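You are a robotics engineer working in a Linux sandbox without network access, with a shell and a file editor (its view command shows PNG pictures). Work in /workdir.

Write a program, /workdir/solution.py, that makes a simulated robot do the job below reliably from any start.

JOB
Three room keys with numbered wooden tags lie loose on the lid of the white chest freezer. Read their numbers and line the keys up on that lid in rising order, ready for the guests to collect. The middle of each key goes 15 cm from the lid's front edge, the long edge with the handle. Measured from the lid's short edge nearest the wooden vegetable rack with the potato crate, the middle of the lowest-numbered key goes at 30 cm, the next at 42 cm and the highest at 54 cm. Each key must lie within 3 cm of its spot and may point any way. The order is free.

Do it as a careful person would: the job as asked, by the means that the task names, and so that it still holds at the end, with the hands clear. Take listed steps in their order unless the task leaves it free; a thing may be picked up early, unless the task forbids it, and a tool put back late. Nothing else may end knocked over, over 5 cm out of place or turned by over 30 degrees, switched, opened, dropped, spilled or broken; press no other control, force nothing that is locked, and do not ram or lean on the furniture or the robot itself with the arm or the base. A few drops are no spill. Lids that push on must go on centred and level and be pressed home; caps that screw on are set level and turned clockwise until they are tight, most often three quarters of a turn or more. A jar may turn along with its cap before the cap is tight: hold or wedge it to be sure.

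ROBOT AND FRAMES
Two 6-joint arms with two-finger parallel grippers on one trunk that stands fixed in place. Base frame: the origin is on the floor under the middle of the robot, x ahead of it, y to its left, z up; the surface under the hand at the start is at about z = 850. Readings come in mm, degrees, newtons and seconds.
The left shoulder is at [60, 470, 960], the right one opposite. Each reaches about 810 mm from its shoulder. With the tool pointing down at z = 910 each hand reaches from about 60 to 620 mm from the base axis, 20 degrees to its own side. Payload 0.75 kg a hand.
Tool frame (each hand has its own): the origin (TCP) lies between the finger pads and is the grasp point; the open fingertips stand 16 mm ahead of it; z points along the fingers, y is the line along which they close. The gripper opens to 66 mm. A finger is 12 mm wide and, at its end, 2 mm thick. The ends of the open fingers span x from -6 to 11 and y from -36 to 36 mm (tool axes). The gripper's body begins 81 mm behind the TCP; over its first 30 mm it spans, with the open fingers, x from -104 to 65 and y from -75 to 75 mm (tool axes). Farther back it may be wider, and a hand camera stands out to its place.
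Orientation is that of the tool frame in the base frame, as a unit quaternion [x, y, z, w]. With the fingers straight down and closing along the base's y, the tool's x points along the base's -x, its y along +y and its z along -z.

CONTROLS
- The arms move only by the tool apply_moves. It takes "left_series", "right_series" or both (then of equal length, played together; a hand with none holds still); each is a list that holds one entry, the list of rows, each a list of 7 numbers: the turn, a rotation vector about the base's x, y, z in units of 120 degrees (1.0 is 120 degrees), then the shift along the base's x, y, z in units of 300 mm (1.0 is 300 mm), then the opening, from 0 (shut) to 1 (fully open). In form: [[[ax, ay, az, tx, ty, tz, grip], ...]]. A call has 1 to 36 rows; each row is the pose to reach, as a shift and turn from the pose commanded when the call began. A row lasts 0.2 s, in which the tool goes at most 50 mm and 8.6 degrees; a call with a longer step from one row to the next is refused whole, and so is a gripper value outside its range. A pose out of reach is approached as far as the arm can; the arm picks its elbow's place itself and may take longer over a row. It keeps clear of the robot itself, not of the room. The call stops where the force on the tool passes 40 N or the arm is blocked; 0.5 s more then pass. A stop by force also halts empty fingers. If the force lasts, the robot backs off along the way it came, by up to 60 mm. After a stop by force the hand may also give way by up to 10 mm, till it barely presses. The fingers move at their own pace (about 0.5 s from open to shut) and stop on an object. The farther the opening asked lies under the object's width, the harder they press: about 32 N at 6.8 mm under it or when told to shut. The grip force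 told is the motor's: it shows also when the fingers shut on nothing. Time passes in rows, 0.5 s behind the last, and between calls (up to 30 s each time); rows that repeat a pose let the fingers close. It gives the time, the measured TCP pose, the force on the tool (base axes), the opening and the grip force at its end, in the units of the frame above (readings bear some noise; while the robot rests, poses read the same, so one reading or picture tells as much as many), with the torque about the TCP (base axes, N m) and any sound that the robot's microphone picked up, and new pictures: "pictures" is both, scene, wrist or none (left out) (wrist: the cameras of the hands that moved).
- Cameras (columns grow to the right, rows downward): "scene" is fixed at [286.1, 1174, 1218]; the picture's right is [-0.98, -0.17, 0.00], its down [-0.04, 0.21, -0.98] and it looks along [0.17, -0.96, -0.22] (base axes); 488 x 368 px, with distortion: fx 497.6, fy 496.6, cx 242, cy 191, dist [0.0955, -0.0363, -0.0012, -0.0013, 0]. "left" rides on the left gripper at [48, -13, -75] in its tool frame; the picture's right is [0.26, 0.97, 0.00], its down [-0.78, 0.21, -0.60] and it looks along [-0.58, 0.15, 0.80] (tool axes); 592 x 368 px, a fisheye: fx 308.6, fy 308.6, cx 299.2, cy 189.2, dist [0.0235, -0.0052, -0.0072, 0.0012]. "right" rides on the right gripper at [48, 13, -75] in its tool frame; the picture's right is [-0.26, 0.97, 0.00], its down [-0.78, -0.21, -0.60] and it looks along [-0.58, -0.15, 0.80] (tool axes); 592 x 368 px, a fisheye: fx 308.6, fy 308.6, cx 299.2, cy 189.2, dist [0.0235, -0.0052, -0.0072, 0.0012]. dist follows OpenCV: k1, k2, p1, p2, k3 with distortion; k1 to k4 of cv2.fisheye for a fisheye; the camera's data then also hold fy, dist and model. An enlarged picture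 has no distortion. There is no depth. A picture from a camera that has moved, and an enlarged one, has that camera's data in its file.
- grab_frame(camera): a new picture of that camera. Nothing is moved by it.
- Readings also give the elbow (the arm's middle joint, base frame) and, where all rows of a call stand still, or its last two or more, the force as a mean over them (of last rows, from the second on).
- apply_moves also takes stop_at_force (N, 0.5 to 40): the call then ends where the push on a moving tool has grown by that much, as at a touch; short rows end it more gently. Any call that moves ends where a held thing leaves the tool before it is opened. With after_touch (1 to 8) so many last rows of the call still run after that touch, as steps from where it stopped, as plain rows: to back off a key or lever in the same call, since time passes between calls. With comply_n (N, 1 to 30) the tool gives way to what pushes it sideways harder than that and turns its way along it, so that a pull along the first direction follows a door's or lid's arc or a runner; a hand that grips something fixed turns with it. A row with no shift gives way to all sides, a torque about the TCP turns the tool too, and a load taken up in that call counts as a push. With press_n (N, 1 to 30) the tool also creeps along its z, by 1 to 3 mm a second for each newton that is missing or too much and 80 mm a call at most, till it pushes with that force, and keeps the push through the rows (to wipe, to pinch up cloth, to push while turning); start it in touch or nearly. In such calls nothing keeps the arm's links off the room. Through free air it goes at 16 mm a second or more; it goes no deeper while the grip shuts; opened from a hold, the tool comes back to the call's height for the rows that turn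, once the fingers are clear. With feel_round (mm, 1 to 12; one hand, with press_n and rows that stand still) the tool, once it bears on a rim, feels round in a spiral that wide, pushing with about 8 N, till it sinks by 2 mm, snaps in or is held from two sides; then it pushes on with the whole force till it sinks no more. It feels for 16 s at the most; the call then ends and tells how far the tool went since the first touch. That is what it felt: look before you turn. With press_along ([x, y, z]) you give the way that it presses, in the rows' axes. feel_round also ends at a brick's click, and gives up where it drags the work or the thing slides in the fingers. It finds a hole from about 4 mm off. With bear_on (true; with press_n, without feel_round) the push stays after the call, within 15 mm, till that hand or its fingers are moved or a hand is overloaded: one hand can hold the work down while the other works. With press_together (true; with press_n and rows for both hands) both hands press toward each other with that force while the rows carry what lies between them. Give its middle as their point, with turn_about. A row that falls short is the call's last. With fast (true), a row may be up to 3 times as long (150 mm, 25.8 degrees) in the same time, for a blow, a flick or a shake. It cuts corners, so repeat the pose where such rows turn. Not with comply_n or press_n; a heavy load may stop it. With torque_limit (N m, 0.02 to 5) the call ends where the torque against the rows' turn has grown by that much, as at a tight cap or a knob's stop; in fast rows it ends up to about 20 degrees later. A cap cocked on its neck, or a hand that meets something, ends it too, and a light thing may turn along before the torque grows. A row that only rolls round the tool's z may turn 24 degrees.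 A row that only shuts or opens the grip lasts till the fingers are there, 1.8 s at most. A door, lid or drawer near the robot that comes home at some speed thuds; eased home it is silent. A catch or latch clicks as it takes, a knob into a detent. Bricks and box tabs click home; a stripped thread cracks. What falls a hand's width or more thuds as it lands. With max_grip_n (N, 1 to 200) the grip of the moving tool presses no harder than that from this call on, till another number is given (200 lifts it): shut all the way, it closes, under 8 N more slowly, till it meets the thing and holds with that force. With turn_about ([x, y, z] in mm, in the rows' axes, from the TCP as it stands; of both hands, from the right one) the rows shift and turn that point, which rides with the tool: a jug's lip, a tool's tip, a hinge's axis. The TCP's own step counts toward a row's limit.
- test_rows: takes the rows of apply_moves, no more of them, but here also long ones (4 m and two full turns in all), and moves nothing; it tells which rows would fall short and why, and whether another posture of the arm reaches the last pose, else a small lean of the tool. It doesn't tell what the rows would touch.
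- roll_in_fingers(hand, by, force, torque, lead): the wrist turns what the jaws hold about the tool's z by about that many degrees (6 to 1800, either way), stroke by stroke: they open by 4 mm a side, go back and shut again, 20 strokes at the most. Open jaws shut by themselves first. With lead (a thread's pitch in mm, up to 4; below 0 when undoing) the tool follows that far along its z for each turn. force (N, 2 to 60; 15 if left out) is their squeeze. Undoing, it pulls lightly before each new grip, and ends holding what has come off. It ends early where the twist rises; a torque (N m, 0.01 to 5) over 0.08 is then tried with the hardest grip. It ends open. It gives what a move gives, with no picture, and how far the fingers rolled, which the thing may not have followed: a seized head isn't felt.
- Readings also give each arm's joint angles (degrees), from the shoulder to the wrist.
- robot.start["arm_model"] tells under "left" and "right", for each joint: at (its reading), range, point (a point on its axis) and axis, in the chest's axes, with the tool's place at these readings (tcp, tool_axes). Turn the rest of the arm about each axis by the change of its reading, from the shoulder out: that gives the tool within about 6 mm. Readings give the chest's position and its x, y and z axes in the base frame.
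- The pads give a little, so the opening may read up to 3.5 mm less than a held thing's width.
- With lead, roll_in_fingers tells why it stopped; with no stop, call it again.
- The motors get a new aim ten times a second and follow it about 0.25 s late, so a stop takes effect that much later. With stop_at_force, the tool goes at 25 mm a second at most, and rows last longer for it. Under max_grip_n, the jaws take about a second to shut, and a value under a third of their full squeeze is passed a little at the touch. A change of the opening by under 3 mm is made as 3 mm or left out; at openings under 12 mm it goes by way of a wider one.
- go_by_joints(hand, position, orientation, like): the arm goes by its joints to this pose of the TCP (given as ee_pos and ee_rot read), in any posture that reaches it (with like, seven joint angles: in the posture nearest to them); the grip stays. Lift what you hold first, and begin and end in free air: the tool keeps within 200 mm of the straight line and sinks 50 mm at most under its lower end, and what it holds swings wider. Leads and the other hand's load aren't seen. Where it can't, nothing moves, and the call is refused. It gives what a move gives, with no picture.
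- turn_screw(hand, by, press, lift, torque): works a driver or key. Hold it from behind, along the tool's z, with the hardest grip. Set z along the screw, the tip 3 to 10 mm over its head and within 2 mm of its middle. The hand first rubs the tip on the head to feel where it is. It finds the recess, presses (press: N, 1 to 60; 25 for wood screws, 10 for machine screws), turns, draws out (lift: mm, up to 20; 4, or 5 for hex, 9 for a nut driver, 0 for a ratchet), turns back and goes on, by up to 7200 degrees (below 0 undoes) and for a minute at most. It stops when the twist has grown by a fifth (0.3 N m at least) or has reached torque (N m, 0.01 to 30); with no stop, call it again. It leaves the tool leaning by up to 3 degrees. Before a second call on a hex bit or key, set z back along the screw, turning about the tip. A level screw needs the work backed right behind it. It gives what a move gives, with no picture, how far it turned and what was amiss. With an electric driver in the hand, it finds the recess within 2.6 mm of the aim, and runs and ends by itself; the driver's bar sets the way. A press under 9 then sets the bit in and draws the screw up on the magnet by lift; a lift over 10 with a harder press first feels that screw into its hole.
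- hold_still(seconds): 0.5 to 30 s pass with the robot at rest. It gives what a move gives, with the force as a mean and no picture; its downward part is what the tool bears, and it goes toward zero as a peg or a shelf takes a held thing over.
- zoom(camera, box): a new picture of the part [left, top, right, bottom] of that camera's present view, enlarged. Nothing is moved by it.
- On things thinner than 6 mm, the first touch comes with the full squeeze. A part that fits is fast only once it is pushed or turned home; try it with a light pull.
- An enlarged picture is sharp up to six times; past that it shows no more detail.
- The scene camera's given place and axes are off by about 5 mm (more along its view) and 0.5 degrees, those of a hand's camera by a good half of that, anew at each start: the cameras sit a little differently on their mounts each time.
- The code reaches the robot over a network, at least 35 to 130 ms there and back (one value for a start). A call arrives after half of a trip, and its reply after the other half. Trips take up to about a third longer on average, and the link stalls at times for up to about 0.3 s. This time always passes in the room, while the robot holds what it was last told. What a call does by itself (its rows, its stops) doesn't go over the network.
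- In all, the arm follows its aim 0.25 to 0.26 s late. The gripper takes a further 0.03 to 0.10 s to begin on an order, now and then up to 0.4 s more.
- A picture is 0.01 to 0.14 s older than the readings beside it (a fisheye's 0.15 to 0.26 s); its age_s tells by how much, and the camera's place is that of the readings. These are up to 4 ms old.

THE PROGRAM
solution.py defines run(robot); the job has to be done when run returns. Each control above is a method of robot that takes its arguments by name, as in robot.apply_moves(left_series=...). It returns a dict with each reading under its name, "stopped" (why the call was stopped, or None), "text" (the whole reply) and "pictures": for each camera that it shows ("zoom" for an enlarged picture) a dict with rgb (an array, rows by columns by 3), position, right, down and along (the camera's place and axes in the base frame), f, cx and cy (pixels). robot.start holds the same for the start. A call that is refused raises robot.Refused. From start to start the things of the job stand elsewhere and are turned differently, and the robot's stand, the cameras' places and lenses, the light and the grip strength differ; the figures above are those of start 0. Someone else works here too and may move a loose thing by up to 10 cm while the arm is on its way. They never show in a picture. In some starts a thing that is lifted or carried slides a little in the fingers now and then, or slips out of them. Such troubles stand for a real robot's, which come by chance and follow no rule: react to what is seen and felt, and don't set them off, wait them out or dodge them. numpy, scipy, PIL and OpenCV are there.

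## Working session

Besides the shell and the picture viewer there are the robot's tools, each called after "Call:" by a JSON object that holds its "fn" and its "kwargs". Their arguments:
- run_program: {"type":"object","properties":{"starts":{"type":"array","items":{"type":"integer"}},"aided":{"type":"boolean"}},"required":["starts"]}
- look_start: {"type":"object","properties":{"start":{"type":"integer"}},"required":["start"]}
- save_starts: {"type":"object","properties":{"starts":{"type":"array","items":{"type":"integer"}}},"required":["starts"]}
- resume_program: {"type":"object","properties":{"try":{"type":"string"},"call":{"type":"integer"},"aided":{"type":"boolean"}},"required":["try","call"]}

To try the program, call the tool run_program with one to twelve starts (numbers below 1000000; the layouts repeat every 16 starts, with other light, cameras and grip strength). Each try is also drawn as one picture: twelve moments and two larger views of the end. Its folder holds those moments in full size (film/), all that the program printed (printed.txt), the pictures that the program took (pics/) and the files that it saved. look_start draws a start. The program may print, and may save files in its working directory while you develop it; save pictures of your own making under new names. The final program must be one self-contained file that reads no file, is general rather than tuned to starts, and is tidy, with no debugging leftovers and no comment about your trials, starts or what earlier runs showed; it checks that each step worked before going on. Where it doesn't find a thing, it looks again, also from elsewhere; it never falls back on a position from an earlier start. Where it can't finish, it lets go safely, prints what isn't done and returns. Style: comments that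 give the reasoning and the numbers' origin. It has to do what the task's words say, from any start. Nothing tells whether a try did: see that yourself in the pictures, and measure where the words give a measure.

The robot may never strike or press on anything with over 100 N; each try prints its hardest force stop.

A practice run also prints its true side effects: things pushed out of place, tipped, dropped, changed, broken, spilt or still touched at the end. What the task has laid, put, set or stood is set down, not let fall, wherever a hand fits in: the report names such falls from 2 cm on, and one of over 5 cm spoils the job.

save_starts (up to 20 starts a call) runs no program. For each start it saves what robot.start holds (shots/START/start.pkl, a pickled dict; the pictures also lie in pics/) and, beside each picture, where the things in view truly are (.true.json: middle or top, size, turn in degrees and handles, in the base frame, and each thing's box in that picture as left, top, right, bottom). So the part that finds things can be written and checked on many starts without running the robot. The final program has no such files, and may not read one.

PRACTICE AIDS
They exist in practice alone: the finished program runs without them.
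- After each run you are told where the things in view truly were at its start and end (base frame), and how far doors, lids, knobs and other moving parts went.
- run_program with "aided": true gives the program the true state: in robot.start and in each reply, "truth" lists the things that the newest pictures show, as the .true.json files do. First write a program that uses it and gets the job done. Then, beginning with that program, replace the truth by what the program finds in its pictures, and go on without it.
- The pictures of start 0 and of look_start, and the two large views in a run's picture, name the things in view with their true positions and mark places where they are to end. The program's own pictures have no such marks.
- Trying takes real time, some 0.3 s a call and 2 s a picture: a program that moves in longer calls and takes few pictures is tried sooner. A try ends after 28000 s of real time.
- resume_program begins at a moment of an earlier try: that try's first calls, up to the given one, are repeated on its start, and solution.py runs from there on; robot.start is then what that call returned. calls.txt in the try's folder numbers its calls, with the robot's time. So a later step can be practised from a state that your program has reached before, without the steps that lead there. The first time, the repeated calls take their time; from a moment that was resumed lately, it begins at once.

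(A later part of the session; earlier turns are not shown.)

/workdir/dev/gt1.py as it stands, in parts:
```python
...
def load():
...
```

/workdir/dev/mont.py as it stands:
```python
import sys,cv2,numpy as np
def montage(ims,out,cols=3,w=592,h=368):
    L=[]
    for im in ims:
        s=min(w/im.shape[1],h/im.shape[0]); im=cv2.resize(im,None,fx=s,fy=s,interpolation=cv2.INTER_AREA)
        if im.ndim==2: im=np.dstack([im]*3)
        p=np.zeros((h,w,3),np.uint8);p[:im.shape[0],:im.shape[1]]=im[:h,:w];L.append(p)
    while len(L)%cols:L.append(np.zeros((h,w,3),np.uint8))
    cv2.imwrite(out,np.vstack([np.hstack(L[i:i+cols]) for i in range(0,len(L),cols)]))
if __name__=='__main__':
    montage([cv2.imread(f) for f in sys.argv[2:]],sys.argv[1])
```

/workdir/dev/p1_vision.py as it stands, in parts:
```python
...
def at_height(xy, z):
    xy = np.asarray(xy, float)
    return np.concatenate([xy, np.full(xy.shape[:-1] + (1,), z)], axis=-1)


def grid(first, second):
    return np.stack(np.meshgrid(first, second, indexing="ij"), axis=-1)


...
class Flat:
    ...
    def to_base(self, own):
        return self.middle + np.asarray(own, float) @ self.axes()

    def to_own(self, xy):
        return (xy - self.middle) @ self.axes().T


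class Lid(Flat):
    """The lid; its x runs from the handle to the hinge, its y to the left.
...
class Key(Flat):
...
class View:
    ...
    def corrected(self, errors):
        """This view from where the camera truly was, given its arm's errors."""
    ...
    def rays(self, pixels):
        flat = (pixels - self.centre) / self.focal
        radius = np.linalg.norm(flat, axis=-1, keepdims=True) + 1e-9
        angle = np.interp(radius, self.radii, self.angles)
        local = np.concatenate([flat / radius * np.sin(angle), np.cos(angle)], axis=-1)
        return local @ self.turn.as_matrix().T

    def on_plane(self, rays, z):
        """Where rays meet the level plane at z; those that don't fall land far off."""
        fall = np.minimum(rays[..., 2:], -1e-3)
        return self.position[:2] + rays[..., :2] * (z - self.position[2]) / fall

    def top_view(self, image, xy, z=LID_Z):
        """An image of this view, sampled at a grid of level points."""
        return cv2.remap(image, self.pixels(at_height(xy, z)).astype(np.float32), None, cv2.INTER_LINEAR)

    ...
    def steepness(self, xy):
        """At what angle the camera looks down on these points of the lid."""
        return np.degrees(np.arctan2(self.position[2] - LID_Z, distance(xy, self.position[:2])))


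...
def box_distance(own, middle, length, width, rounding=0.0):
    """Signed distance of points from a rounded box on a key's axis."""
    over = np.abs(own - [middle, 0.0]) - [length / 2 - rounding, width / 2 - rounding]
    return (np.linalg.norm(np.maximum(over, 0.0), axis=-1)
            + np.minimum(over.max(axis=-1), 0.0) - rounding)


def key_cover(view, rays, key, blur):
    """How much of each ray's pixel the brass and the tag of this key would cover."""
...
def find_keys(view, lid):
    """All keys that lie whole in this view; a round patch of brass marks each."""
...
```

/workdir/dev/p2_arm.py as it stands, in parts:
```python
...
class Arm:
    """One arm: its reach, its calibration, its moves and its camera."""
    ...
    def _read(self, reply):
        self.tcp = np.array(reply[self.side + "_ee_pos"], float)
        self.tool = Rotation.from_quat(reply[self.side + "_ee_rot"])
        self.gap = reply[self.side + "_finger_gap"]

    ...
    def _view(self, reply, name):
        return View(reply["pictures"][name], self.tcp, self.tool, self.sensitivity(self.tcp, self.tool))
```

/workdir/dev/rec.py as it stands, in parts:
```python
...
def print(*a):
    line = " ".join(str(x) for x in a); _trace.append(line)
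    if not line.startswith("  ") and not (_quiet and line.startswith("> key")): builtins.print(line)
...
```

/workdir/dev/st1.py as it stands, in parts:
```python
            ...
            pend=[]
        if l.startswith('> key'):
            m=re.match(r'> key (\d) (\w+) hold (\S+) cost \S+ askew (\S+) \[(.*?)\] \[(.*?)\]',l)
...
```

Call:
{"fn": "run_program", "kwargs": {"starts": [17,18,35,52,69,86,103,777], "aided": true}}

```text
start 17: the program ran to its end; ended at 348 s after 256 calls; force stops 0; side effects: none; picture: runs/010_start17/film.png
truly, at the start (base frame, mm): key of room two middle [619.0, 185.0, 854.0], turned 75.0 degrees; berry freezer lid middle [578.0, 150.0, 822.0], turned to -0.0 degrees (shut 0.0, open 80.0); key of room four middle [654.0, 255.0, 854.0], turned 110.0 degrees; key of room seven middle [518.0, -154.0, 854.0], turned 100.0 degrees
truly, at the end (base frame, mm): key of room two middle [477.0, 274.0, 854.0], turned 105.0 degrees; berry freezer lid middle [578.0, 150.0, 822.0], turned to -0.0 degrees (shut 0.0, open 80.0); key of room four middle [466.0, 158.0, 854.0], turned 90.0 degrees; key of room seven middle [470.0, 32.0, 854.0], turned 60.0 degrees; food locker door four middle [602.0, -550.0, 1026.0], turned to 0.0 degrees (shut 0.0, open 100.0)
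truly, parts that move: berry freezer lid turns from 0 (shut) to 80 (open) degrees: -0 at the start, -0 to -0 on the way, -0 at the end; food locker door four turns from 0 (shut) to 100 (open) degrees: 0 at the start, 0 to 0 on the way, 0 at the end; food locker door seven turns from 0 (shut) to 100 (open) degrees: 0 at the start, 0 to 0 on the way, 0 at the end
SCENARIO across
> survey [(7, [418.0, 433.0], 11, 399), (4, [654.0, 258.0], 20, 212), (2, [584.0, -172.0], -17, 464)] lid [580. 152.]
Looking again: key 4 isn't where it was seen.
> survey [(7, [417.0, 433.0], 12, 400), (4, [613.0, 206.0], 17, 153), (2, [581.0, -173.0], -17, 464)] lid [580. 152.]
> key 4 left hold 17.0 cost 2.4 askew -10 [623. 212. 867.   7.  30.] [480. 157. 867.   0.  30.]
Looking again: stopped in row 10 (left hand): the held thing left the tool; the commanded pose is now the measured one.
> survey [(4, [467.0, 162.0], 0, 5), (2, [586.0, -170.0], -18, 462), (7, [415.0, 433.0], 13, 400)] lid [580. 152.]
> key 7 left hold 17.0 cost 3.5 askew 0 [425. 434. 867.  11.  20.] [480.  30. 867. -30.  20.]
> key 2 right hold 17.0 cost 1.9 askew 10 [ 594. -182.  867.   -5.   25.] [424. -88. 867.   0.  25.]
> key 2 left hold 17.0 cost 7.6 askew -20 [420. -81. 866. -19.  45.] [478. 280. 866.  15.  45.]
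> survey [(2, [478.0, 277.0], 16, 10), (4, [467.0, 162.0], -1, 5), (7, [474.0, 39.0], -31, 6)] lid [580. 152.]
Done
cpu 24 calls 257

start 18: the program ran to its end; ended at 303 s after 212 calls; force stops 0; side effects: none; picture: runs/010_start18/film.png
truly, at the start (base frame, mm): key of room two middle [562.0, 40.0, 854.0], turned 75.0 degrees; berry freezer lid middle [578.0, 150.0, 822.0], turned to -0.0 degrees (shut 0.0, open 80.0); key of room four middle [582.0, 297.0, 854.0], turned 110.0 degrees; key of room seven middle [434.0, -61.0, 854.0], turned 100.0 degrees
truly, at the end (base frame, mm): key of room two middle [478.0, 278.0, 854.0], turned 104.0 degrees; berry freezer lid middle [578.0, 150.0, 822.0], turned to -0.0 degrees (shut 0.0, open 80.0); key of room four middle [475.0, 160.0, 854.0], turned 105.0 degrees; key of room seven middle [476.0, 31.0, 854.0], turned 90.0 degrees; food locker door four middle [602.0, -551.0, 1026.0], turned to 0.0 degrees (shut 0.0, open 100.0)
truly, parts that move: berry freezer lid turns from 0 (shut) to 80 (open) degrees: -0 at the start, -0 to -0 on the way, -0 at the end; food locker door four turns from 0 (shut) to 100 (open) degrees: 0 at the start, 0 to 0 on the way, 0 at the end; food locker door seven turns from 0 (shut) to 100 (open) degrees: 0 at the start, 0 to 0 on the way, 0 at the end
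setup: key 4 wasn't caught
SCENARIO far
> survey [(2, [705.0, 40.0], -41, 331), (4, [793.0, 233.0], -34, 333), (7, [743.0, -113.0], 9, 312)] lid [581. 148.]
> key 4 left hold -29.0 cost 23.0 askew 10 [759. 257. 866. -24.  50.] [435. 145. 866.  15.  50.]
> key 7 right hold -29.0 cost 21.6 askew 10 [ 702. -125.  866.   22.   50.] [432.  34. 866.  -0.  50.]
> key 2 left hold -29.0 cost 25.8 askew 10 [676.  65. 866. -30.  50.] [436. 265. 866.  15.  50.]
Looking again: stopped in row 5 (left hand): the held thing left the tool; the commanded pose is now the measured one.
> resync [ 4.   3.5 16.7  0.2  1.3]
> survey [(7, [478.0, 31.0], -1, 11), (4, [479.0, 160.0], 14, 10), (2, [682.0, 75.0], -27, 290)] lid [581. 148.]
> key 2 left hold -29.0 cost 16.5 askew 0 [649.  92. 866. -27.  45.] [437. 265. 866.  15.  45.]
> survey [(2, [482.0, 277.0], 13, 11), (4, [479.0, 159.0], 14, 11), (7, [479.0, 31.0], -2, 11)] lid [581. 148.]
Done
cpu 15 calls 213

start 35: the program ran to its end; ended at 314 s after 235 calls; force stops 0; side effects: none; picture: runs/010_start35/film.png
truly, at the start (base frame, mm): key of room two middle [564.0, 97.0, 854.0], turned 75.0 degrees; berry freezer lid middle [578.0, 200.0, 822.0], turned to -0.0 degrees (shut 0.0, open 80.0); key of room four middle [537.0, 380.0, 854.0], turned 110.0 degrees; key of room seven middle [444.0, -17.0, 854.0], turned 100.0 degrees; food locker turn catch four middle [593.0, -614.0, 1025.0], turned to 0.0 degrees (shut 0.0, open 90.0); food locker door four middle [602.0, -501.0, 1026.0], turned to 0.0 degrees (shut 0.0, open 100.0); food locker door five middle [602.0, -801.0, 1026.0], turned to 0.0 degrees (shut 0.0, open 100.0); food locker turn catch seven middle [593.0, -614.0, 675.0], turned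 to 0.0 degrees (shut 0.0, open 90.0); food locker door seven middle [602.0, -501.0, 676.0], turned to 0.0 degrees (shut 0.0, open 100.0); food locker door eight middle [602.0, -801.0, 676.0], turned to 0.0 degrees (shut 0.0, open 100.0); food locker turn catch one middle [593.0, -614.0, 1375.0], turned to 0.0 degrees (shut 0.0, open 90.0); food locker door one middle [602.0, -501.0, 1376.0], turned to 0.0 degrees (shut 0.0, open 100.0)
truly, at the end (base frame, mm): key of room two middle [480.0, 329.0, 854.0], turned 104.0 degrees; berry freezer lid middle [578.0, 200.0, 822.0], turned to -0.0 degrees (shut 0.0, open 80.0); key of room four middle [469.0, 209.0, 854.0], turned 90.0 degrees; key of room seven middle [468.0, 87.0, 854.0], turned 89.0 degrees; food locker door four middle [602.0, -501.0, 1026.0], turned to 0.0 degrees (shut 0.0, open 100.0); food locker turn catch four middle [593.0, -614.0, 1025.0], turned to 0.0 degrees (shut 0.0, open 90.0)
truly, parts that move: berry freezer lid turns from 0 (shut) to 80 (open) degrees: -0 at the start, -0 to -0 on the way, -0 at the end; food locker turn catch four turns from 0 (shut) to 90 (open) degrees: 0 at the start, 0 to 0 on the way, 0 at the end; food locker door four turns from 0 (shut) to 100 (open) degrees: 0 at the start, 0 to 0 on the way, 0 at the end; food locker door five turns from 0 (shut) to 100 (open) degrees: 0 at the start, 0 to 0 on the way, 0 at the end; food locker turn catch seven turns from 0 (shut) to 90 (open) degrees: 0 at the start, 0 to 0 on the way, 0 at the end; food locker door seven turns from 0 (shut) to 100 (open) degrees: 0 at the start, 0 to 0 on the way, 0 at the end; food locker door eight turns from 0 (shut) to 100 (open) degrees: 0 at the start, 0 to 0 on the way, 0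 at the end; food locker turn catch one turns from 0 (shut) to 90 (open) degrees: 0 at the start, 0 to 0 on the way, 0 at the end
SCENARIO across
> survey [(7, [420.0, 485.0], 11, 401), (4, [541.0, 382.0], 19, 189), (2, [585.0, -126.0], -18, 467)] lid [582. 201.]
> key 4 left hold 17.0 cost 0.3 askew 0 [550. 389. 867.  20.  10.] [485. 207. 867.  -0.  10.]
> key 7 left hold 17.0 cost 0.6 askew 0 [428. 487. 867.  10.  15.] [484.  87. 867.  -0.  15.]
> key 2 right hold 17.0 cost 3.5 askew 10 [ 593. -133.  867.   -6.   35.] [502. -38. 867.   0.  35.]
> key 2 left hold 17.0 cost 7.7 askew -10 [504. -36. 866. -10.  50.] [480. 330. 866.  15.  50.]
> survey [(2, [483.0, 331.0], 14, 13), (4, [471.0, 211.0], 0, 4), (7, [470.0, 91.0], -3, 4)] lid [582. 201.]
Done
cpu 14 calls 236

start 52: the program ran to its end; ended at 244 s after 173 calls; force stops 0; side effects: none; picture: runs/010_start52/film.png
truly, at the start (base frame, mm): key of room two middle [525.0, 155.0, 854.0], turned 75.0 degrees; berry freezer lid middle [578.0, 150.0, 822.0], turned to -0.0 degrees (shut 0.0, open 80.0); key of room four middle [677.0, 164.0, 854.0], turned 110.0 degrees; key of room seven middle [664.0, -97.0, 854.0], turned 100.0 degrees
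truly, at the end (base frame, mm): key of room two middle [467.0, 278.0, 854.0], turned 89.0 degrees; berry freezer lid middle [578.0, 150.0, 822.0], turned to -0.0 degrees (shut 0.0, open 80.0); key of room four middle [463.0, 158.0, 854.0], turned 90.0 degrees; key of room seven middle [472.0, 38.0, 854.0], turned 106.0 degrees; food locker door four middle [602.0, -550.0, 1026.0], turned to 0.0 degrees (shut 0.0, open 100.0)
truly, parts that move: berry freezer lid turns from 0 (shut) to 80 (open) degrees: -0 at the start, -0 to -0 on the way, -0 at the end; food locker door four turns from 0 (shut) to 100 (open) degrees: 0 at the start, 0 to 0 on the way, 0 at the end
SCENARIO swap
> survey [(4, [472.0, 293.0], 17, 137), (2, [480.0, 172.0], 0, 105), (7, [669.0, -93.0], 7, 237)] lid [582. 151.]
> key 7 right hold 17.0 cost 8.8 askew 10 [672. -99. 866.  19.  50.] [480.  39. 866.  15.  50.]
> key 2 left hold 17.0 cost 3.2 askew 0 [496. 171. 867.  -1.  10.] [581. 298. 867. -60.  10.]
> key 4 left hold 17.0 cost 0.3 askew 0 [487. 298. 867.  17.  10.] [486. 157. 867.   0.  10.]
> key 2 left hold 17.0 cost 1.2 askew 0 [581. 299. 867. -60.  10.] [486. 277. 867.   0.  10.]
> survey [(2, [473.0, 281.0], 0, 5), (4, [468.0, 161.0], -1, 5), (7, [477.0, 41.0], 14, 8)] lid [582. 151.]
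Done
cpu 15 calls 174

start 69: the program ran to its end; ended at 189 s after 129 calls; force stops 0; side effects: none; picture: runs/010_start69/film.png
truly, at the start (base frame, mm): key of room two middle [630.0, 57.0, 854.0], turned 75.0 degrees; berry freezer lid middle [578.0, 150.0, 822.0], turned to -0.0 degrees (shut 0.0, open 80.0); key of room four middle [561.0, 132.0, 854.0], turned 110.0 degrees; key of room seven middle [571.0, -71.0, 854.0], turned 100.0 degrees; food locker turn catch four middle [593.0, -664.0, 1025.0], turned to 0.0 degrees (shut 0.0, open 90.0); food locker door four middle [602.0, -551.0, 1026.0], turned to -0.0 degrees (shut 0.0, open 100.0); food locker door five middle [602.0, -851.0, 1026.0], turned to 0.0 degrees (shut 0.0, open 100.0); packet of crispbread middle [686.0, -531.0, 918.0], turned -90.0 degrees; food locker turn catch five middle [593.0, -964.0, 1025.0], turned to 0.0 degrees (shut 0.0, open 90.0); food locker turn catch seven middle [593.0, -664.0, 675.0], turned to 0.0 degrees (shut 0.0, open 90.0)
truly, at the end (base frame, mm): key of room two middle [467.0, 277.0, 854.0], turned 89.0 degrees; berry freezer lid middle [578.0, 150.0, 822.0], turned to -0.0 degrees (shut 0.0, open 80.0); key of room four middle [467.0, 158.0, 854.0], turned 91.0 degrees; key of room seven middle [475.0, 36.0, 854.0], turned 121.0 degrees; food locker door four middle [602.0, -551.0, 1026.0], turned to -0.0 degrees (shut 0.0, open 100.0)
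truly, parts that move: berry freezer lid turns from 0 (shut) to 80 (open) degrees: -0 at the start, -0 to -0 on the way, -0 at the end; food locker turn catch four turns from 0 (shut) to 90 (open) degrees: 0 at the start, 0 to 0 on the way, 0 at the end; food locker door four turns from 0 (shut) to 100 (open) degrees: -0 at the start, -0 to -0 on the way, -0 at the end; food locker door five turns from 0 (shut) to 100 (open) degrees: 0 at the start, 0 to 0 on the way, 0 at the end; food locker turn catch five turns from 0 (shut) to 90 (open) degrees: 0 at the start, 0 to 0 on the way, 0 at the end; food locker turn catch seven turns from 0 (shut) to 90 (open) degrees: 0 at the start, 0 to 0 on the way, 0 at the end
SCENARIO adjacent
> survey [(2, [540.0, 160.0], 17, 133), (4, [570.0, 122.0], 25, 105), (7, [572.0, -73.0], 7, 149)] lid [581. 147.]
> key 7 right hold 17.0 cost 4.5 askew 0 [576. -71. 867.   9.  40.] [477.  39. 867.  30.  40.]
> key 2 left hold 17.0 cost 4.4 askew -20 [554. 167. 867.  -2.  20.] [484. 273. 867.   0.  20.]
> key 4 left hold 17.0 cost 4.3 askew -10 [579. 129. 867.  17.  40.] [480. 153. 867.  -0.  40.]
> survey [(2, [471.0, 276.0], -1, 3), (4, [470.0, 157.0], 0, 4), (7, [477.0, 34.0], 28, 10)] lid [581. 147.]
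Done
cpu 11 calls 130

start 86: the program ran to its end; ended at 268 s after 191 calls; force stops 0; side effects: none; picture: runs/010_start86/film.png
truly, at the start (base frame, mm): key of room two middle [653.0, 117.0, 854.0], turned 75.0 degrees; berry freezer lid middle [578.0, 100.0, 822.0], turned to -0.0 degrees (shut 0.0, open 80.0); key of room four middle [589.0, 212.0, 854.0], turned 110.0 degrees; key of room seven middle [658.0, -151.0, 854.0], turned 100.0 degrees
truly, at the end (base frame, mm): key of room two middle [479.0, 226.0, 854.0], turned 92.0 degrees; berry freezer lid middle [578.0, 100.0, 822.0], turned to -0.0 degrees (shut 0.0, open 80.0); key of room four middle [477.0, 107.0, 854.0], turned 92.0 degrees; key of room seven middle [479.0, -18.0, 854.0], turned 91.0 degrees; food locker door four middle [602.0, -601.0, 1026.0], turned to 0.0 degrees (shut 0.0, open 100.0)
truly, parts that move: berry freezer lid turns from 0 (shut) to 80 (open) degrees: -0 at the start, -0 to -0 on the way, -0 at the end; food locker door four turns from 0 (shut) to 100 (open) degrees: 0 at the start, 0 to 0 on the way, 0 at the end
setup: key 4 wasn't caught
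SCENARIO far
> survey [(4, [789.0, 224.0], -2, 338), (2, [693.0, 32.0], -19, 290), (7, [715.0, -77.0], 9, 251)] lid [585.  97.]
> key 7 right hold -29.0 cost 19.6 askew 10 [673. -88. 866.  23.  50.] [435. -16. 866.   0.  50.]
> key 4 left hold -29.0 cost 20.9 askew -10 [747. 230. 866. -12.  50.] [437. 104. 866.  -0.  50.]
> key 2 left hold -29.0 cost 21.6 askew -10 [654.  47. 866. -28.  50.] [439. 224. 866.  -0.  50.]
> survey [(2, [488.0, 225.0], 1, 13), (4, [485.0, 107.0], -1, 12), (7, [485.0, -19.0], -2, 14)] lid [585.  97.]
Done
cpu 13 calls 192

start 103: the program ran to its end; ended at 266 s after 207 calls; force stops 0; side effects: none; picture: runs/010_start103/film.png
truly, at the start (base frame, mm): key of room two middle [432.0, 178.0, 854.0], turned 75.0 degrees; berry freezer lid middle [578.0, 150.0, 822.0], turned to -0.0 degrees (shut 0.0, open 80.0); key of room four middle [620.0, 175.0, 854.0], turned 110.0 degrees; key of room seven middle [624.0, -120.0, 854.0], turned 100.0 degrees
truly, at the end (base frame, mm): key of room two middle [471.0, 274.0, 854.0], turned 91.0 degrees; berry freezer lid middle [578.0, 150.0, 822.0], turned to -0.0 degrees (shut 0.0, open 80.0); key of room four middle [468.0, 156.0, 854.0], turned 91.0 degrees; key of room seven middle [474.0, 33.0, 854.0], turned 107.0 degrees; food locker door four middle [602.0, -550.0, 1026.0], turned to 0.0 degrees (shut 0.0, open 100.0)
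truly, parts that move: berry freezer lid turns from 0 (shut) to 80 (open) degrees: -0 at the start, -0 to -0 on the way, -0 at the end; food locker door four turns from 0 (shut) to 100 (open) degrees: 0 at the start, 0 to 0 on the way, 0 at the end
setup: key 4 wasn't caught
SCENARIO swap
> survey [(4, [477.0, 284.0], 2, 127), (2, [477.0, 139.0], 10, 138), (7, [628.0, -120.0], 6, 221)] lid [586. 150.]
> key 7 right hold 17.0 cost 5.3 askew 0 [ 633. -118.  866.    9.   45.] [482.  39. 866.  15.  45.]
> key 2 left hold 17.0 cost 1.7 askew 0 [491. 143. 867.  11.  10.] [592. 302. 867. -30.  10.]
> key 4 left hold 17.0 cost 0.2 askew 0 [490. 286. 867.   2.  10.] [490. 157. 867.   0.  10.]
> key 2 left hold 17.0 cost 0.5 askew 0 [593. 301. 867. -30.  10.] [492. 277. 867.  -0.  10.]
> survey [(2, [481.0, 275.0], 0, 5), (4, [477.0, 157.0], 0, 3), (7, [481.0, 35.0], 13, 9)] lid [586. 150.]
Done
cpu 16 calls 208

start 777: the program ran to its end; ended at 232 s after 152 calls; force stops 0; side effects: none; picture: runs/010_start777/film.png
truly, at the start (base frame, mm): key of room two middle [477.0, 73.0, 854.0], turned 75.0 degrees; berry freezer lid middle [578.0, 150.0, 822.0], turned to -0.0 degrees (shut 0.0, open 80.0); key of room four middle [544.0, 336.0, 854.0], turned 110.0 degrees; key of room seven middle [589.0, -56.0, 854.0], turned 100.0 degrees
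truly, at the end (base frame, mm): key of room two middle [476.0, 279.0, 854.0], turned 104.0 degrees; berry freezer lid middle [578.0, 150.0, 822.0], turned to -0.0 degrees (shut 0.0, open 80.0); key of room four middle [467.0, 158.0, 854.0], turned 89.0 degrees; key of room seven middle [466.0, 35.0, 854.0], turned 106.0 degrees; food locker door four middle [602.0, -550.0, 1026.0], turned to 0.0 degrees (shut 0.0, open 100.0)
truly, parts that move: berry freezer lid turns from 0 (shut) to 80 (open) degrees: -0 at the start, -0 to -0 on the way, -0 at the end; food locker door four turns from 0 (shut) to 100 (open) degrees: 0 at the start, 0 to 0 on the way, 0 at the end
SCENARIO adjacent
> survey [(4, [550.0, 338.0], 20, 197), (7, [598.0, -50.0], 3, 151), (2, [593.0, -85.0], 17, 381)] lid [585. 152.]
> key 4 left hold 17.0 cost 0.3 askew 0 [565. 343. 867.  21.  10.] [489. 156. 867.   0.  10.]
> key 7 right hold -29.0 cost 16.4 askew 0 [561. -53. 867.   5.  40.] [440.  27. 867.  15.  40.]
> key 2 right hold 17.0 cost 3.5 askew 0 [600. -85. 867.  17.  40.] [428. -89. 867.  -0.  40.]
> key 2 left hold 17.0 cost 8.4 askew -20 [427. -87. 866. -20.  50.] [482. 279. 866.  15.  50.]
> survey [(2, [482.0, 280.0], 14, 10), (4, [474.0, 159.0], 0, 3), (7, [475.0, 38.0], 14, 2)] lid [585. 152.]
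Done
cpu 18 calls 153
```

```bash
cd /workdir/runs && for s in 17 18; do grep -B5 -A6 "^Looking again: stopped" 010_start$s/trace.txt | cut -c1-210 | grep -v "examine\|digit"; echo; done; for s in 18 86 103; do grep -B9 -A8 "^setup" 010_start$s/trace.txt | grep  "examine\|^>\|^setup" | sed 's/.*-> //' | cut -c1-150;  echo; done; cd ../dev; python st1.py 010 | awk '{ if ($NF+0<30 && $NF+0>-30) print }' | cut -c1-130 | tail -45
```

```text
   l 208.4 [623. 212. 870.   7.  30.] err [-0.9  1.4 -4.8 -0.1  0. ] z 865.5 lag [-0.7  0. ] F [7.2, -4.4, 7.6] gap 51.6  
   l 209.1 [623. 212. 867.   7.  30.] err [-0.5  1.1 -1.6 -0.2  0.3] z 865.7 lag [-0.7  0. ] F [4.3, -3.6, 8.6] gap 51.6  
   l 210.3 [623. 212. 867.   7.  30.] err [-0.4  1.1 -1.7 -0.2  0.3] z 865.6 lag [-0.7  0. ] F [-1.3, 1.0, 7.5] gap 24.8  
   l 211.6 [623. 212. 892.   7.  30.] err [ 1.1 -0.7 -7.5 -0.3  0.1] z 884.8 lag [1.6 1.2] F [-4.2, 2.4, -9.6] gap 24.8  
   l 214.8 [480. 157. 892.   0.  30.] err [ 1.6  3.1 -2.7 -0.  -0. ] z 889.7 lag [1.6 0. ] F [2.9, -3.6, 1.4] gap 0.0 stopped in row 10 (left hand): the held thing left the tool; the commanded pose is now the m
Looking again: stopped in row 10 (left hand): the held thing left the tool; the commanded pose is now the measured one.
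   l 215.7 [482. 160. 890.  -0.  30.] err [ 0.3 -0.   0.1  0.1 -0. ] z 889.8 lag [0. 0.] F [3.0, -3.7, 2.9] gap 26.0  
   l 216.9 [482. 160. 917.  -0.  30.] err [ 3.  -4.5  4.1  0.   0.7] z 921.4 lag [1.6 1.2] F [-2.7, 1.9, -9.8] gap 26.0  
   l 219.4 [ 415.  270. 1050.  -30.   10.] err [ 4.3 -4.3 10.8  0.1  1.4] z 1060.8 lag [1.6 1.2] F [-0.6, -0.6, -8.4] gap 66.0  
   l 223.2 [ 425.  420. 1100.  -85.   10.] err [ 5.3 -2.1  8.   0.2  0.5] z 1108.0 lag [-0.7  1.2] F [-16.3, 0.0, -12.6] gap 66.0  

   l 252.6 [676.  65. 872. -30.  50.] err [-2.8  2.1 -4.1 -0.4 -0.1] z 867.6 lag [-0.7  0. ] F [4.8, -3.4, 6.6] gap 31.7  
   l 253.4 [676.  65. 869. -30.  50.] err [-2.2  1.6 -1.2 -0.5  0.2] z 867.4 lag [-0.7  0. ] F [3.1, -3.1, 7.9] gap 31.7  
   l 254.6 [676.  65. 869. -30.  50.] err [ 2.1  7.8 -1.  -0.   0.4] z 867.7 lag [-0.7  0. ] F [-2.3, 3.3, 8.4] gap 4.8  
   l 256.0 [676.  65. 894. -30.  50.] err [ -0.    2.2 -13.   -0.2  -0.1] z 880.7 lag [1.6 1.2] F [7.5, -5.7, -7.7] gap 4.8  
   l 258.1 [436. 265. 894.  15.  50.] err [ 175.8 -142.7   -6.6  -33.3   -0.1] z 887.0 lag [1.6 0. ] F [1.2, 0.2, 1.7] gap 0.0 stopped in row 5 (left hand): the held thing left the tool; the commanded pose is n
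Looking again: stopped in row 5 (left hand): the held thing left the tool; the commanded pose is now the measured one.
   l 259.1 [612. 122. 887. -18.  50.] err [-0.5 -0.2 -0.3  0.  -0.2] z 886.7 lag [0. 0.] F [-5.5, 5.0, 0.4] gap 25.9  
   l 260.3 [612. 122. 916. -18.  50.] err [ 3.2 -4.5  1.6 -0.1  0.4] z 917.3 lag [1.6 1.2] F [-0.2, -0.1, -9.0] gap 25.9  
   l 263.3 [ 400.  230. 1070.    0.    5.] err [ 4.8 -5.3 15.6 -0.1  1.3] z 1085.6 lag [1.6 1.2] F [0.5, 0.3, -8.9] gap 65.9  

setup: key 4 wasn't caught
Key(middle=array([574.2, 236.6]), yaw=12.129469599437869, number=4, rise=1.0239611508870066) (0.95, 0.62, 0.28, 1.0)
Key(middle=array([436.5, -60.9]), yaw=7.479703489087001, number=7, rise=-0.07879793840282068) (0.93, 0.6, 0.27, 1.0)

> key 4 left hold -29.0 cost 15.8 askew 0 [557. 196. 866.  20.  50.] [750. 230. 866.  -1.  50.]
setup: key 4 wasn't caught
Key(middle=array([634.4, 167.3]), yaw=12.374113225112211, number=4, rise=2.116942477731746) (0.94, 0.62, 0.28, 1.0)
Key(middle=array([658.2, 115.1]), yaw=-15.584983756254417, number=2, rise=2.8705914277449542) (0.94, 0.62, 0.28, 1.0)

Key(middle=array([624.1, 174.3]), yaw=19.387108069577067, number=4, rise=2.9326904686495894) (0.91, 0.63, 0.23, 1.0)
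> key 4 left hold 17.0 cost 6.1 askew 0 [634. 178. 866.  19.  50.] [475. 285. 866.   3.  50.]
setup: key 4 wasn't caught
Key(middle=array([638.1,  88.4]), yaw=-5.386210166311599, number=4, rise=2.040371275066579) (0.95, 0.62, 0.27, 0.98)
Key(middle=array([440.7, 180.2]), yaw=-15.588093584171702, number=2, rise=0.8393522087006852) (0.96, 0.63, 0.25, 1.0)
Traceback (most recent call last):
  File "/workdir/dev/st1.py", line 24, in <module>
    pend.append(dict(f=f.split('/')[3],n=int(m[1]),side=m[2][0],hold=float(m[3]),askew=m[4],pick=pick,place=place,dh=(hv-sv[int(m[1])])@h,rise=float(e[2]),dz=z-850-16*np.cos(t)-7*np.sin(t),te=err[:2]@h))
                                                                                                                         ~~^^^^^^^^^^^
KeyError: 4
```

```bash
cd /workdir/dev && sed -i "s/        if l.startswith('> key'):/        if l.startswith('> key') and sv:/" st1.py && python st1.py 010; python - <<'EOF'
exec(''.join(open(f).read() for f in ('p1_vision.py','p2_arm.py','p3_cal.py','p4_job.py')))
import pickle,types,re
from mont import montage
ims=[]
for run in ('010_start86','010_start777'):
    log=pickle.load(open(f'/workdir/runs/{run}/log.pkl','rb'))
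    rb=types.SimpleNamespace(start=log[0][2]);arms={s:Arm(rb,s) for s in ('left','right')}
    for l in open(f'/workdir/runs/{run}/trace.txt'):
        if l.startswith('  cal'): arms[l.split()[1]].errors=np.array(l.rsplit('[',1)[1].strip(']\n').split(),float)
    got=[]
    for n,kw,o in log:
        for a in arms.values():
            if a.side+'_ee_pos' in o:a._read(o)
        if n=='grab_frame': wide=o['pictures'][kw['camera']]['rgb'][...,::-1].copy()
        if n=='zoom' and arms[kw['camera']].tcp[2]<950:
            a=arms[kw['camera']];v=a._view(o,'zoom').corrected(a.errors);im=o['pictures']['zoom']['rgb'][...,::-1].copy()
            for k in find_keys(v,Lid(np.array([580,120.]),0)):
                px=grid(np.arange(im.shape[0]),np.arange(im.shape[1]))[...,::-1].astype(float)
                for c,col in zip(key_cover(v,v.rays(px),k,.1),((255,0,0),(0,0,255))):
                    cv2.drawContours(im,cv2.findContours((c>.5).astype(np.uint8),cv2.RETR_EXTERNAL,cv2.CHAIN_APPROX_NONE)[0],-1,col,1)
            got.append((wide,im))
    for w,z in got[-3:-1]: ims+=[w,z]
montage(ims,'m.png',4,480,480)
EOF
```

```text
010_start103   2 l tilt 10 askew   0 hover-survey  -0.5 rise  0.9 contact -0.7 track -2.2 land -67.2 -78.9
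010_start103   4 l tilt 10 askew   0 hover-survey  -2.9 rise  1.1 contact -0.6 track -1.0 land   2.4   0.0
010_start103   2 l tilt 10 askew   0 hover-survey   4.2 rise  1.0 contact -0.4 track -2.1 land   4.4  -2.0
010_start35    4 l tilt 10 askew   0 hover-survey  -4.7 rise  1.9 contact -2.0 track  0.5 land   1.4   4.0
010_start52    2 l tilt 10 askew   0 hover-survey   0.8 rise  2.3 contact  5.0 track -1.1 land -23.8 -102.0
010_start52    4 l tilt 10 askew   0 hover-survey   0.6 rise  1.4 contact  4.6 track  0.5 land  -2.6   4.0
010_start52    2 l tilt 10 askew   0 hover-survey -74.4 rise  1.7 contact  5.3 track -3.2 land   2.4   4.0
010_start777   4 l tilt 10 askew   0 hover-survey   0.1 rise  2.3 contact  2.9 track -3.0 land   0.4   3.0
010_start35    7 l tilt 15 askew   0 hover-survey  -6.4 rise  3.4 contact -0.1 track  0.4 land   0.7   4.0
010_start17    7 l tilt 20 askew   0 hover-survey  -3.4 rise  2.6 contact -0.4 track  2.2 land   4.2   4.8
010_start69    2 l tilt 20 askew -20 hover-survey   1.1 rise  1.2 contact  3.8 track -0.7 land   0.9   3.0
010_start17    2 r tilt 25 askew  10 hover-survey  -3.9 rise  1.8 contact  4.2 track  2.5 land  67.2 365.0
010_start17    4 l tilt 30 askew -10 hover-survey  -1.9 rise  1.4 contact -1.8 track -0.3 land  -0.5   5.0
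010_start35    2 r tilt 35 askew  10 hover-survey  -3.1 rise  0.9 contact  5.1 track -1.1 land  -7.2 369.0
010_start69    7 r tilt 40 askew   0 hover-survey  -7.0 rise  2.8 contact  1.1 track -1.4 land   8.7  -4.3
010_start69    4 l tilt 40 askew -10 hover-survey  -0.3 rise  1.9 contact  4.4 track -0.9 land   1.2   4.0
010_start777   7 r tilt 40 askew   0 hover-survey  -2.6 rise  2.7 contact  8.5 track  0.0 land   1.9   1.6
010_start777   2 r tilt 40 askew   0 hover-survey  -3.9 rise  3.3 contact  8.4 track  1.1 land  65.2 369.0
010_start103   7 r tilt 45 askew   0 hover-survey  -5.2 rise  2.8 contact  3.2 track -1.0 land   8.6  -3.6
010_start17    2 l tilt 45 askew -20 hover-survey -195.6 rise -0.0 contact -3.7 track  4.1 land   9.9  -2.9
010_start18    2 l tilt 45 askew   0 hover-survey  -2.3 rise  4.0 contact  1.4 track -1.3 land  11.2  -0.1
010_start18    4 l tilt 50 askew  10 hover-survey  -5.5 rise  4.1 contact  2.7 track -1.6 land  10.5   3.1
010_start18    7 r tilt 50 askew  10 hover-survey  -6.8 rise  4.8 contact  7.6 track -0.3 land  10.1  -3.0
010_start18    2 l tilt 50 askew  10 hover-survey  -2.1 rise  3.1 contact  2.1 track -2.1 land 152.5 -247.2
010_start35    2 l tilt 50 askew -10 hover-survey -105.0 rise  0.0 contact -3.9 track -0.4 land  13.3   0.2
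010_start52    7 r tilt 50 askew  10 hover-survey  -8.6 rise  3.5 contact  2.6 track  0.2 land   7.7   2.7
010_start777   2 l tilt 50 askew -20 hover-survey -164.1 rise  3.0 contact  4.1 track -3.4 land  10.4   1.0
010_start86    7 r tilt 50 askew  10 hover-survey  -7.8 rise  4.4 contact  6.2 track -2.0 land  14.1  -3.0
010_start86    4 l tilt 50 askew -10 hover-survey  -6.9 rise  4.4 contact  1.0 track -1.5 land  12.1   3.0
010_start86    2 l tilt 50 askew -10 hover-survey  -6.4 rise  3.8 contact  0.1 track -1.0 land  13.1   1.0
```

View /workdir/dev/m.png

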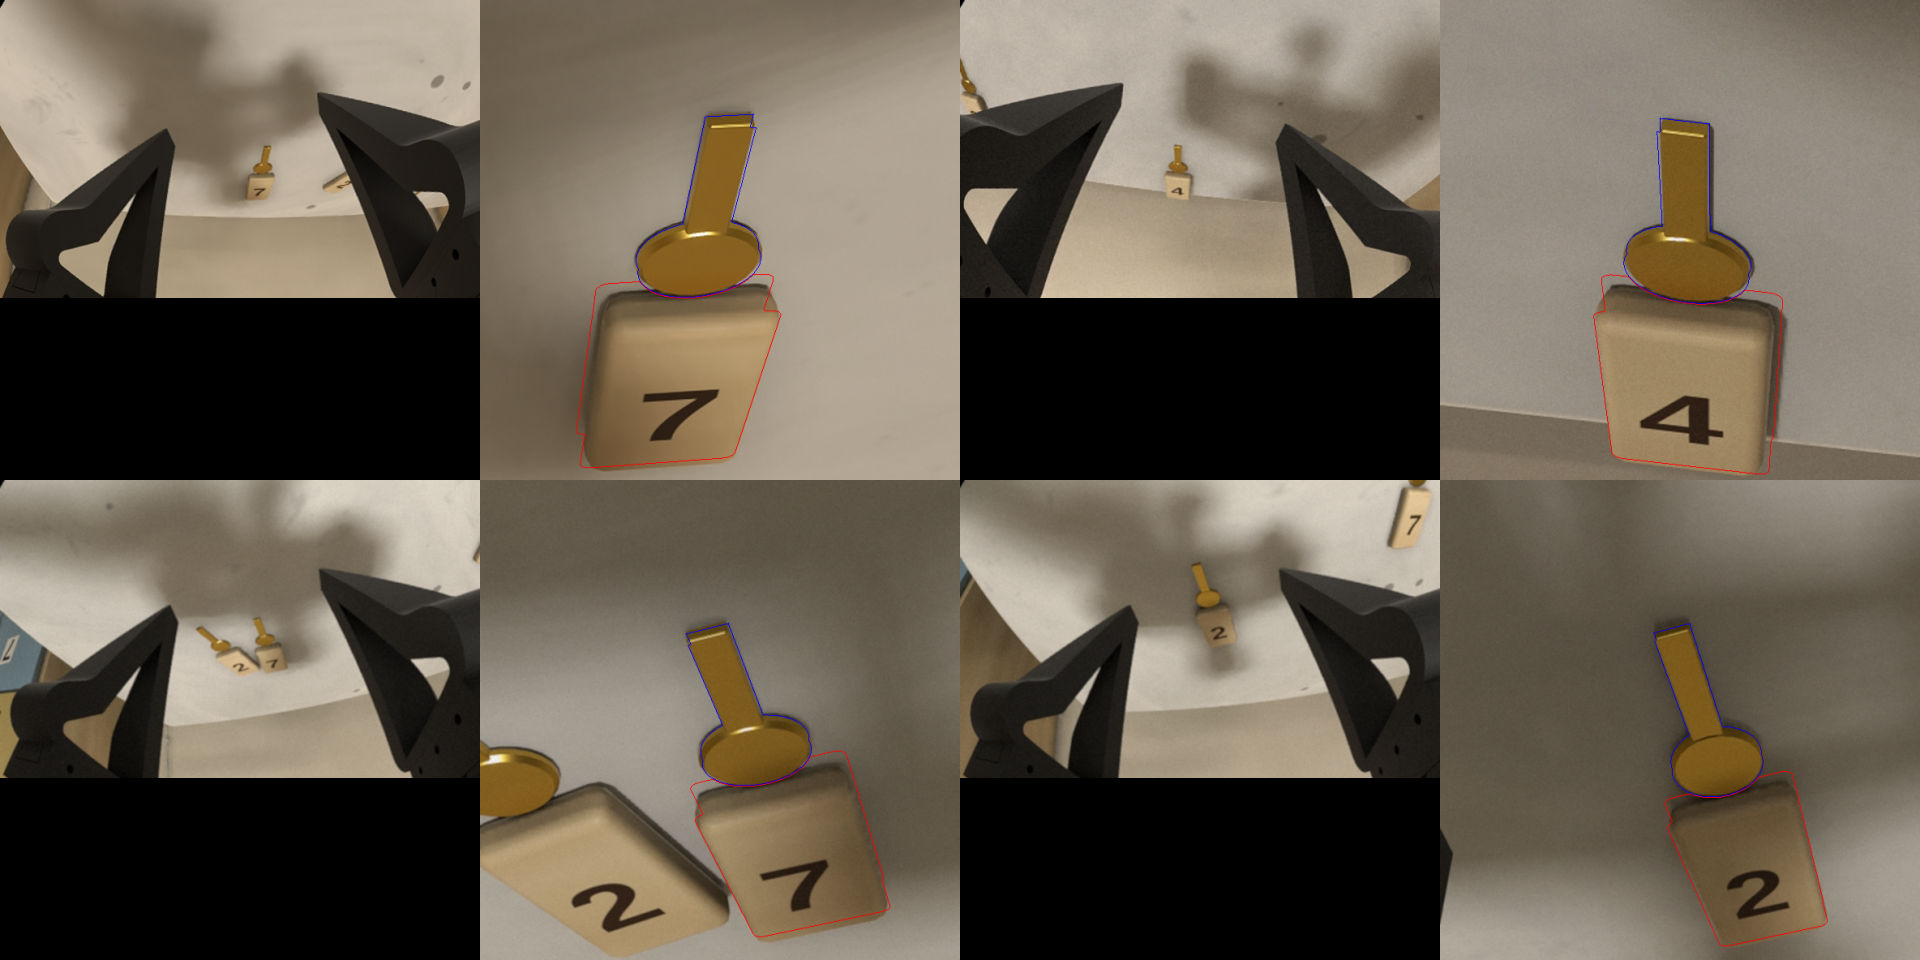

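```bash
cd /workdir/dev && cat > t4.py <<'EOF'
exec(''.join(open(f).read() for f in ('p1_vision.py','p2_arm.py','p3_cal.py','p4_job.py')))
import pickle,types,re
np.set_printoptions(suppress=True,linewidth=200,precision=1)
D=[]
for run in ('010_start86','010_start35','008_start1','009_start14'):
    log=pickle.load(open(f'/workdir/runs/{run}/log.pkl','rb'))
    rb=types.SimpleNamespace(start=log[0][2]);arms={s:Arm(rb,s) for s in ('left','right')}
    for l in open(f'/workdir/runs/{run}/trace.txt'):
        if l.startswith('  cal'): arms[l.split()[1]].errors=np.array(l.rsplit('[',1)[1].strip(']\n').split(),float)
    got=[]
    for n,kw,o in log:
        for a in arms.values():
            if a.side+'_ee_pos' in o:a._read(o)
        if n=='zoom':
            a=arms[kw['camera']];v=a._view(o,'zoom').corrected(a.errors)
            for k in find_keys(v,Lid(np.array([580,120.]),0))[:1]:
                if k.middle[0]>720: continue
                P=k.to_base(grid(np.arange(-58,58,.8),np.arange(-20,20,.8)));y=v.top_view(cv2.blur(v.yellow,(3,3)),P,854).ravel()
                y=np.clip(y-np.percentile(y,25),-.1,.6);r=at_height(P,854).reshape(-1,3)-v.position
                v.light=v.yellow=v.clear=None;got.append((v,k,r,y))
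    D+=got[-6:]
def cover(v,r,key,p):
    tm,tl,tw,bm,br,bw,bh,tr,th=p
    cut=lambda h:key.to_own(v.on_plane(r,850+key.rise+h))
    tag=np.min([box_distance(cut(h),46-tl/2,tl,tw,tr) for h in (th,8-th)],axis=0)
    brass=np.min([np.minimum(np.linalg.norm(o-[bm,0],axis=-1)-br,box_distance(o,-32,28,bw)) for o in (cut(bh-1),cut(bh+1))],axis=0)
    b,t=(0.5-0.5*np.tanh(d/.7) for d in (brass,tag));return b,t*(1-b)
def f(x):
    R=[]
    for i,(v,k,r,y) in enumerate(D):
        c=x[9+4*i:13+4*i];C=np.c_[(*cover(v,r,Key(k.middle+c[:2],k.yaw+c[2],rise=k.rise+c[3]),x[:9]),np.ones(len(y)))]
        R.append(C@np.linalg.lstsq(C,y,rcond=None)[0]-y)
    return np.concatenate(R)
from scipy.sparse import lil_matrix
x0=np.r_[21,50,26,-14,8.5,6,4,2,1,np.zeros(4*len(D))];n=len(D[0][3]);sp=lil_matrix((n*len(D),len(x0)),dtype=bool);sp[:,:9]=1
for i in range(len(D)): sp[i*n:(i+1)*n,9+4*i:13+4*i]=1
r=least_squares(f,x0,jac_sparsity=sp,max_nfev=25,tr_options=dict(atol=1e-9,btol=1e-9))
print('tm,tl,tw,bm,br,bw,bh,tr,th',r.x[:9],f(x0).std(),r.fun.std())
for i,(v,k,_,_) in enumerate(D): print(round(v.position[2]),round(float(v.steepness(k.middle))),round(k.rise,1),r.x[9+4*i:13+4*i])
EOF
time python t4.py
```

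```text
tm,tl,tw,bm,br,bw,bh,tr,th [ 21.   49.4  25.8 -13.    8.8   5.9   1.6   3.3   1.2] 0.050085795533311876 0.041606902816910034
1230 33 1.3 [ 0.5 -1.7  2.9  0.3]
970 30 4.4 [ 6.3  2.9 -0.6 -2.5]
967 30 3.2 [ 6.5 -3.   0.2 -2.6]
1175 72 1.3 [ 0.1 -0.2  0.3 -0.9]
1231 48 1.3 [-0.4 -0.3  1.4  1.1]
1231 40 1.4 [-0.4 -0.8  2.3  0.8]
983 59 3.4 [-0.2  0.  -0.3  0.8]
966 39 0.8 [ 2.6 -0.6 -0.1 -0.7]
970 36 0.6 [ 4.2 -0.7  0.  -1.7]
1176 69 0.4 [-0.3  0.  -0.4  0.5]
1176 73 1.2 [-0.3 -0.2 -0.   0.3]
1230 47 0.7 [-0.6  0.   2.1  1.6]
944 39 1.9 [ 2.3 -0.1  0.3 -0.5]
952 43 1.9 [ 1.7 -0.1 -0.2 -0.3]
946 39 2.1 [1.4 0.3 0.2 0.3]
1179 75 0.9 [-0.2  0.3 -0.  -0.6]
1179 55 0.3 [-0.7 -0.6  1.5  1.1]
1179 69 0.1 [-0.4 -0.3  0.7  0.1]
953 45 2.1 [ 1.4 -0.3 -0.1 -0.2]
945 40 2.9 [ 2.   1.  -0.2 -0.7]
941 37 2.1 [ 2.2  0.2  0.3 -0.4]
1180 74 -0.1 [-0.4  0.1 -0.3  0.5]
1180 69 -0.0 [-0.4 -0.3  1.   0.5]
1180 55 0.3 [ 0.4 -3.7  1.5 -3.2]
real	0m31.430s
user	0m37.610s
sys	0m0.440s
```

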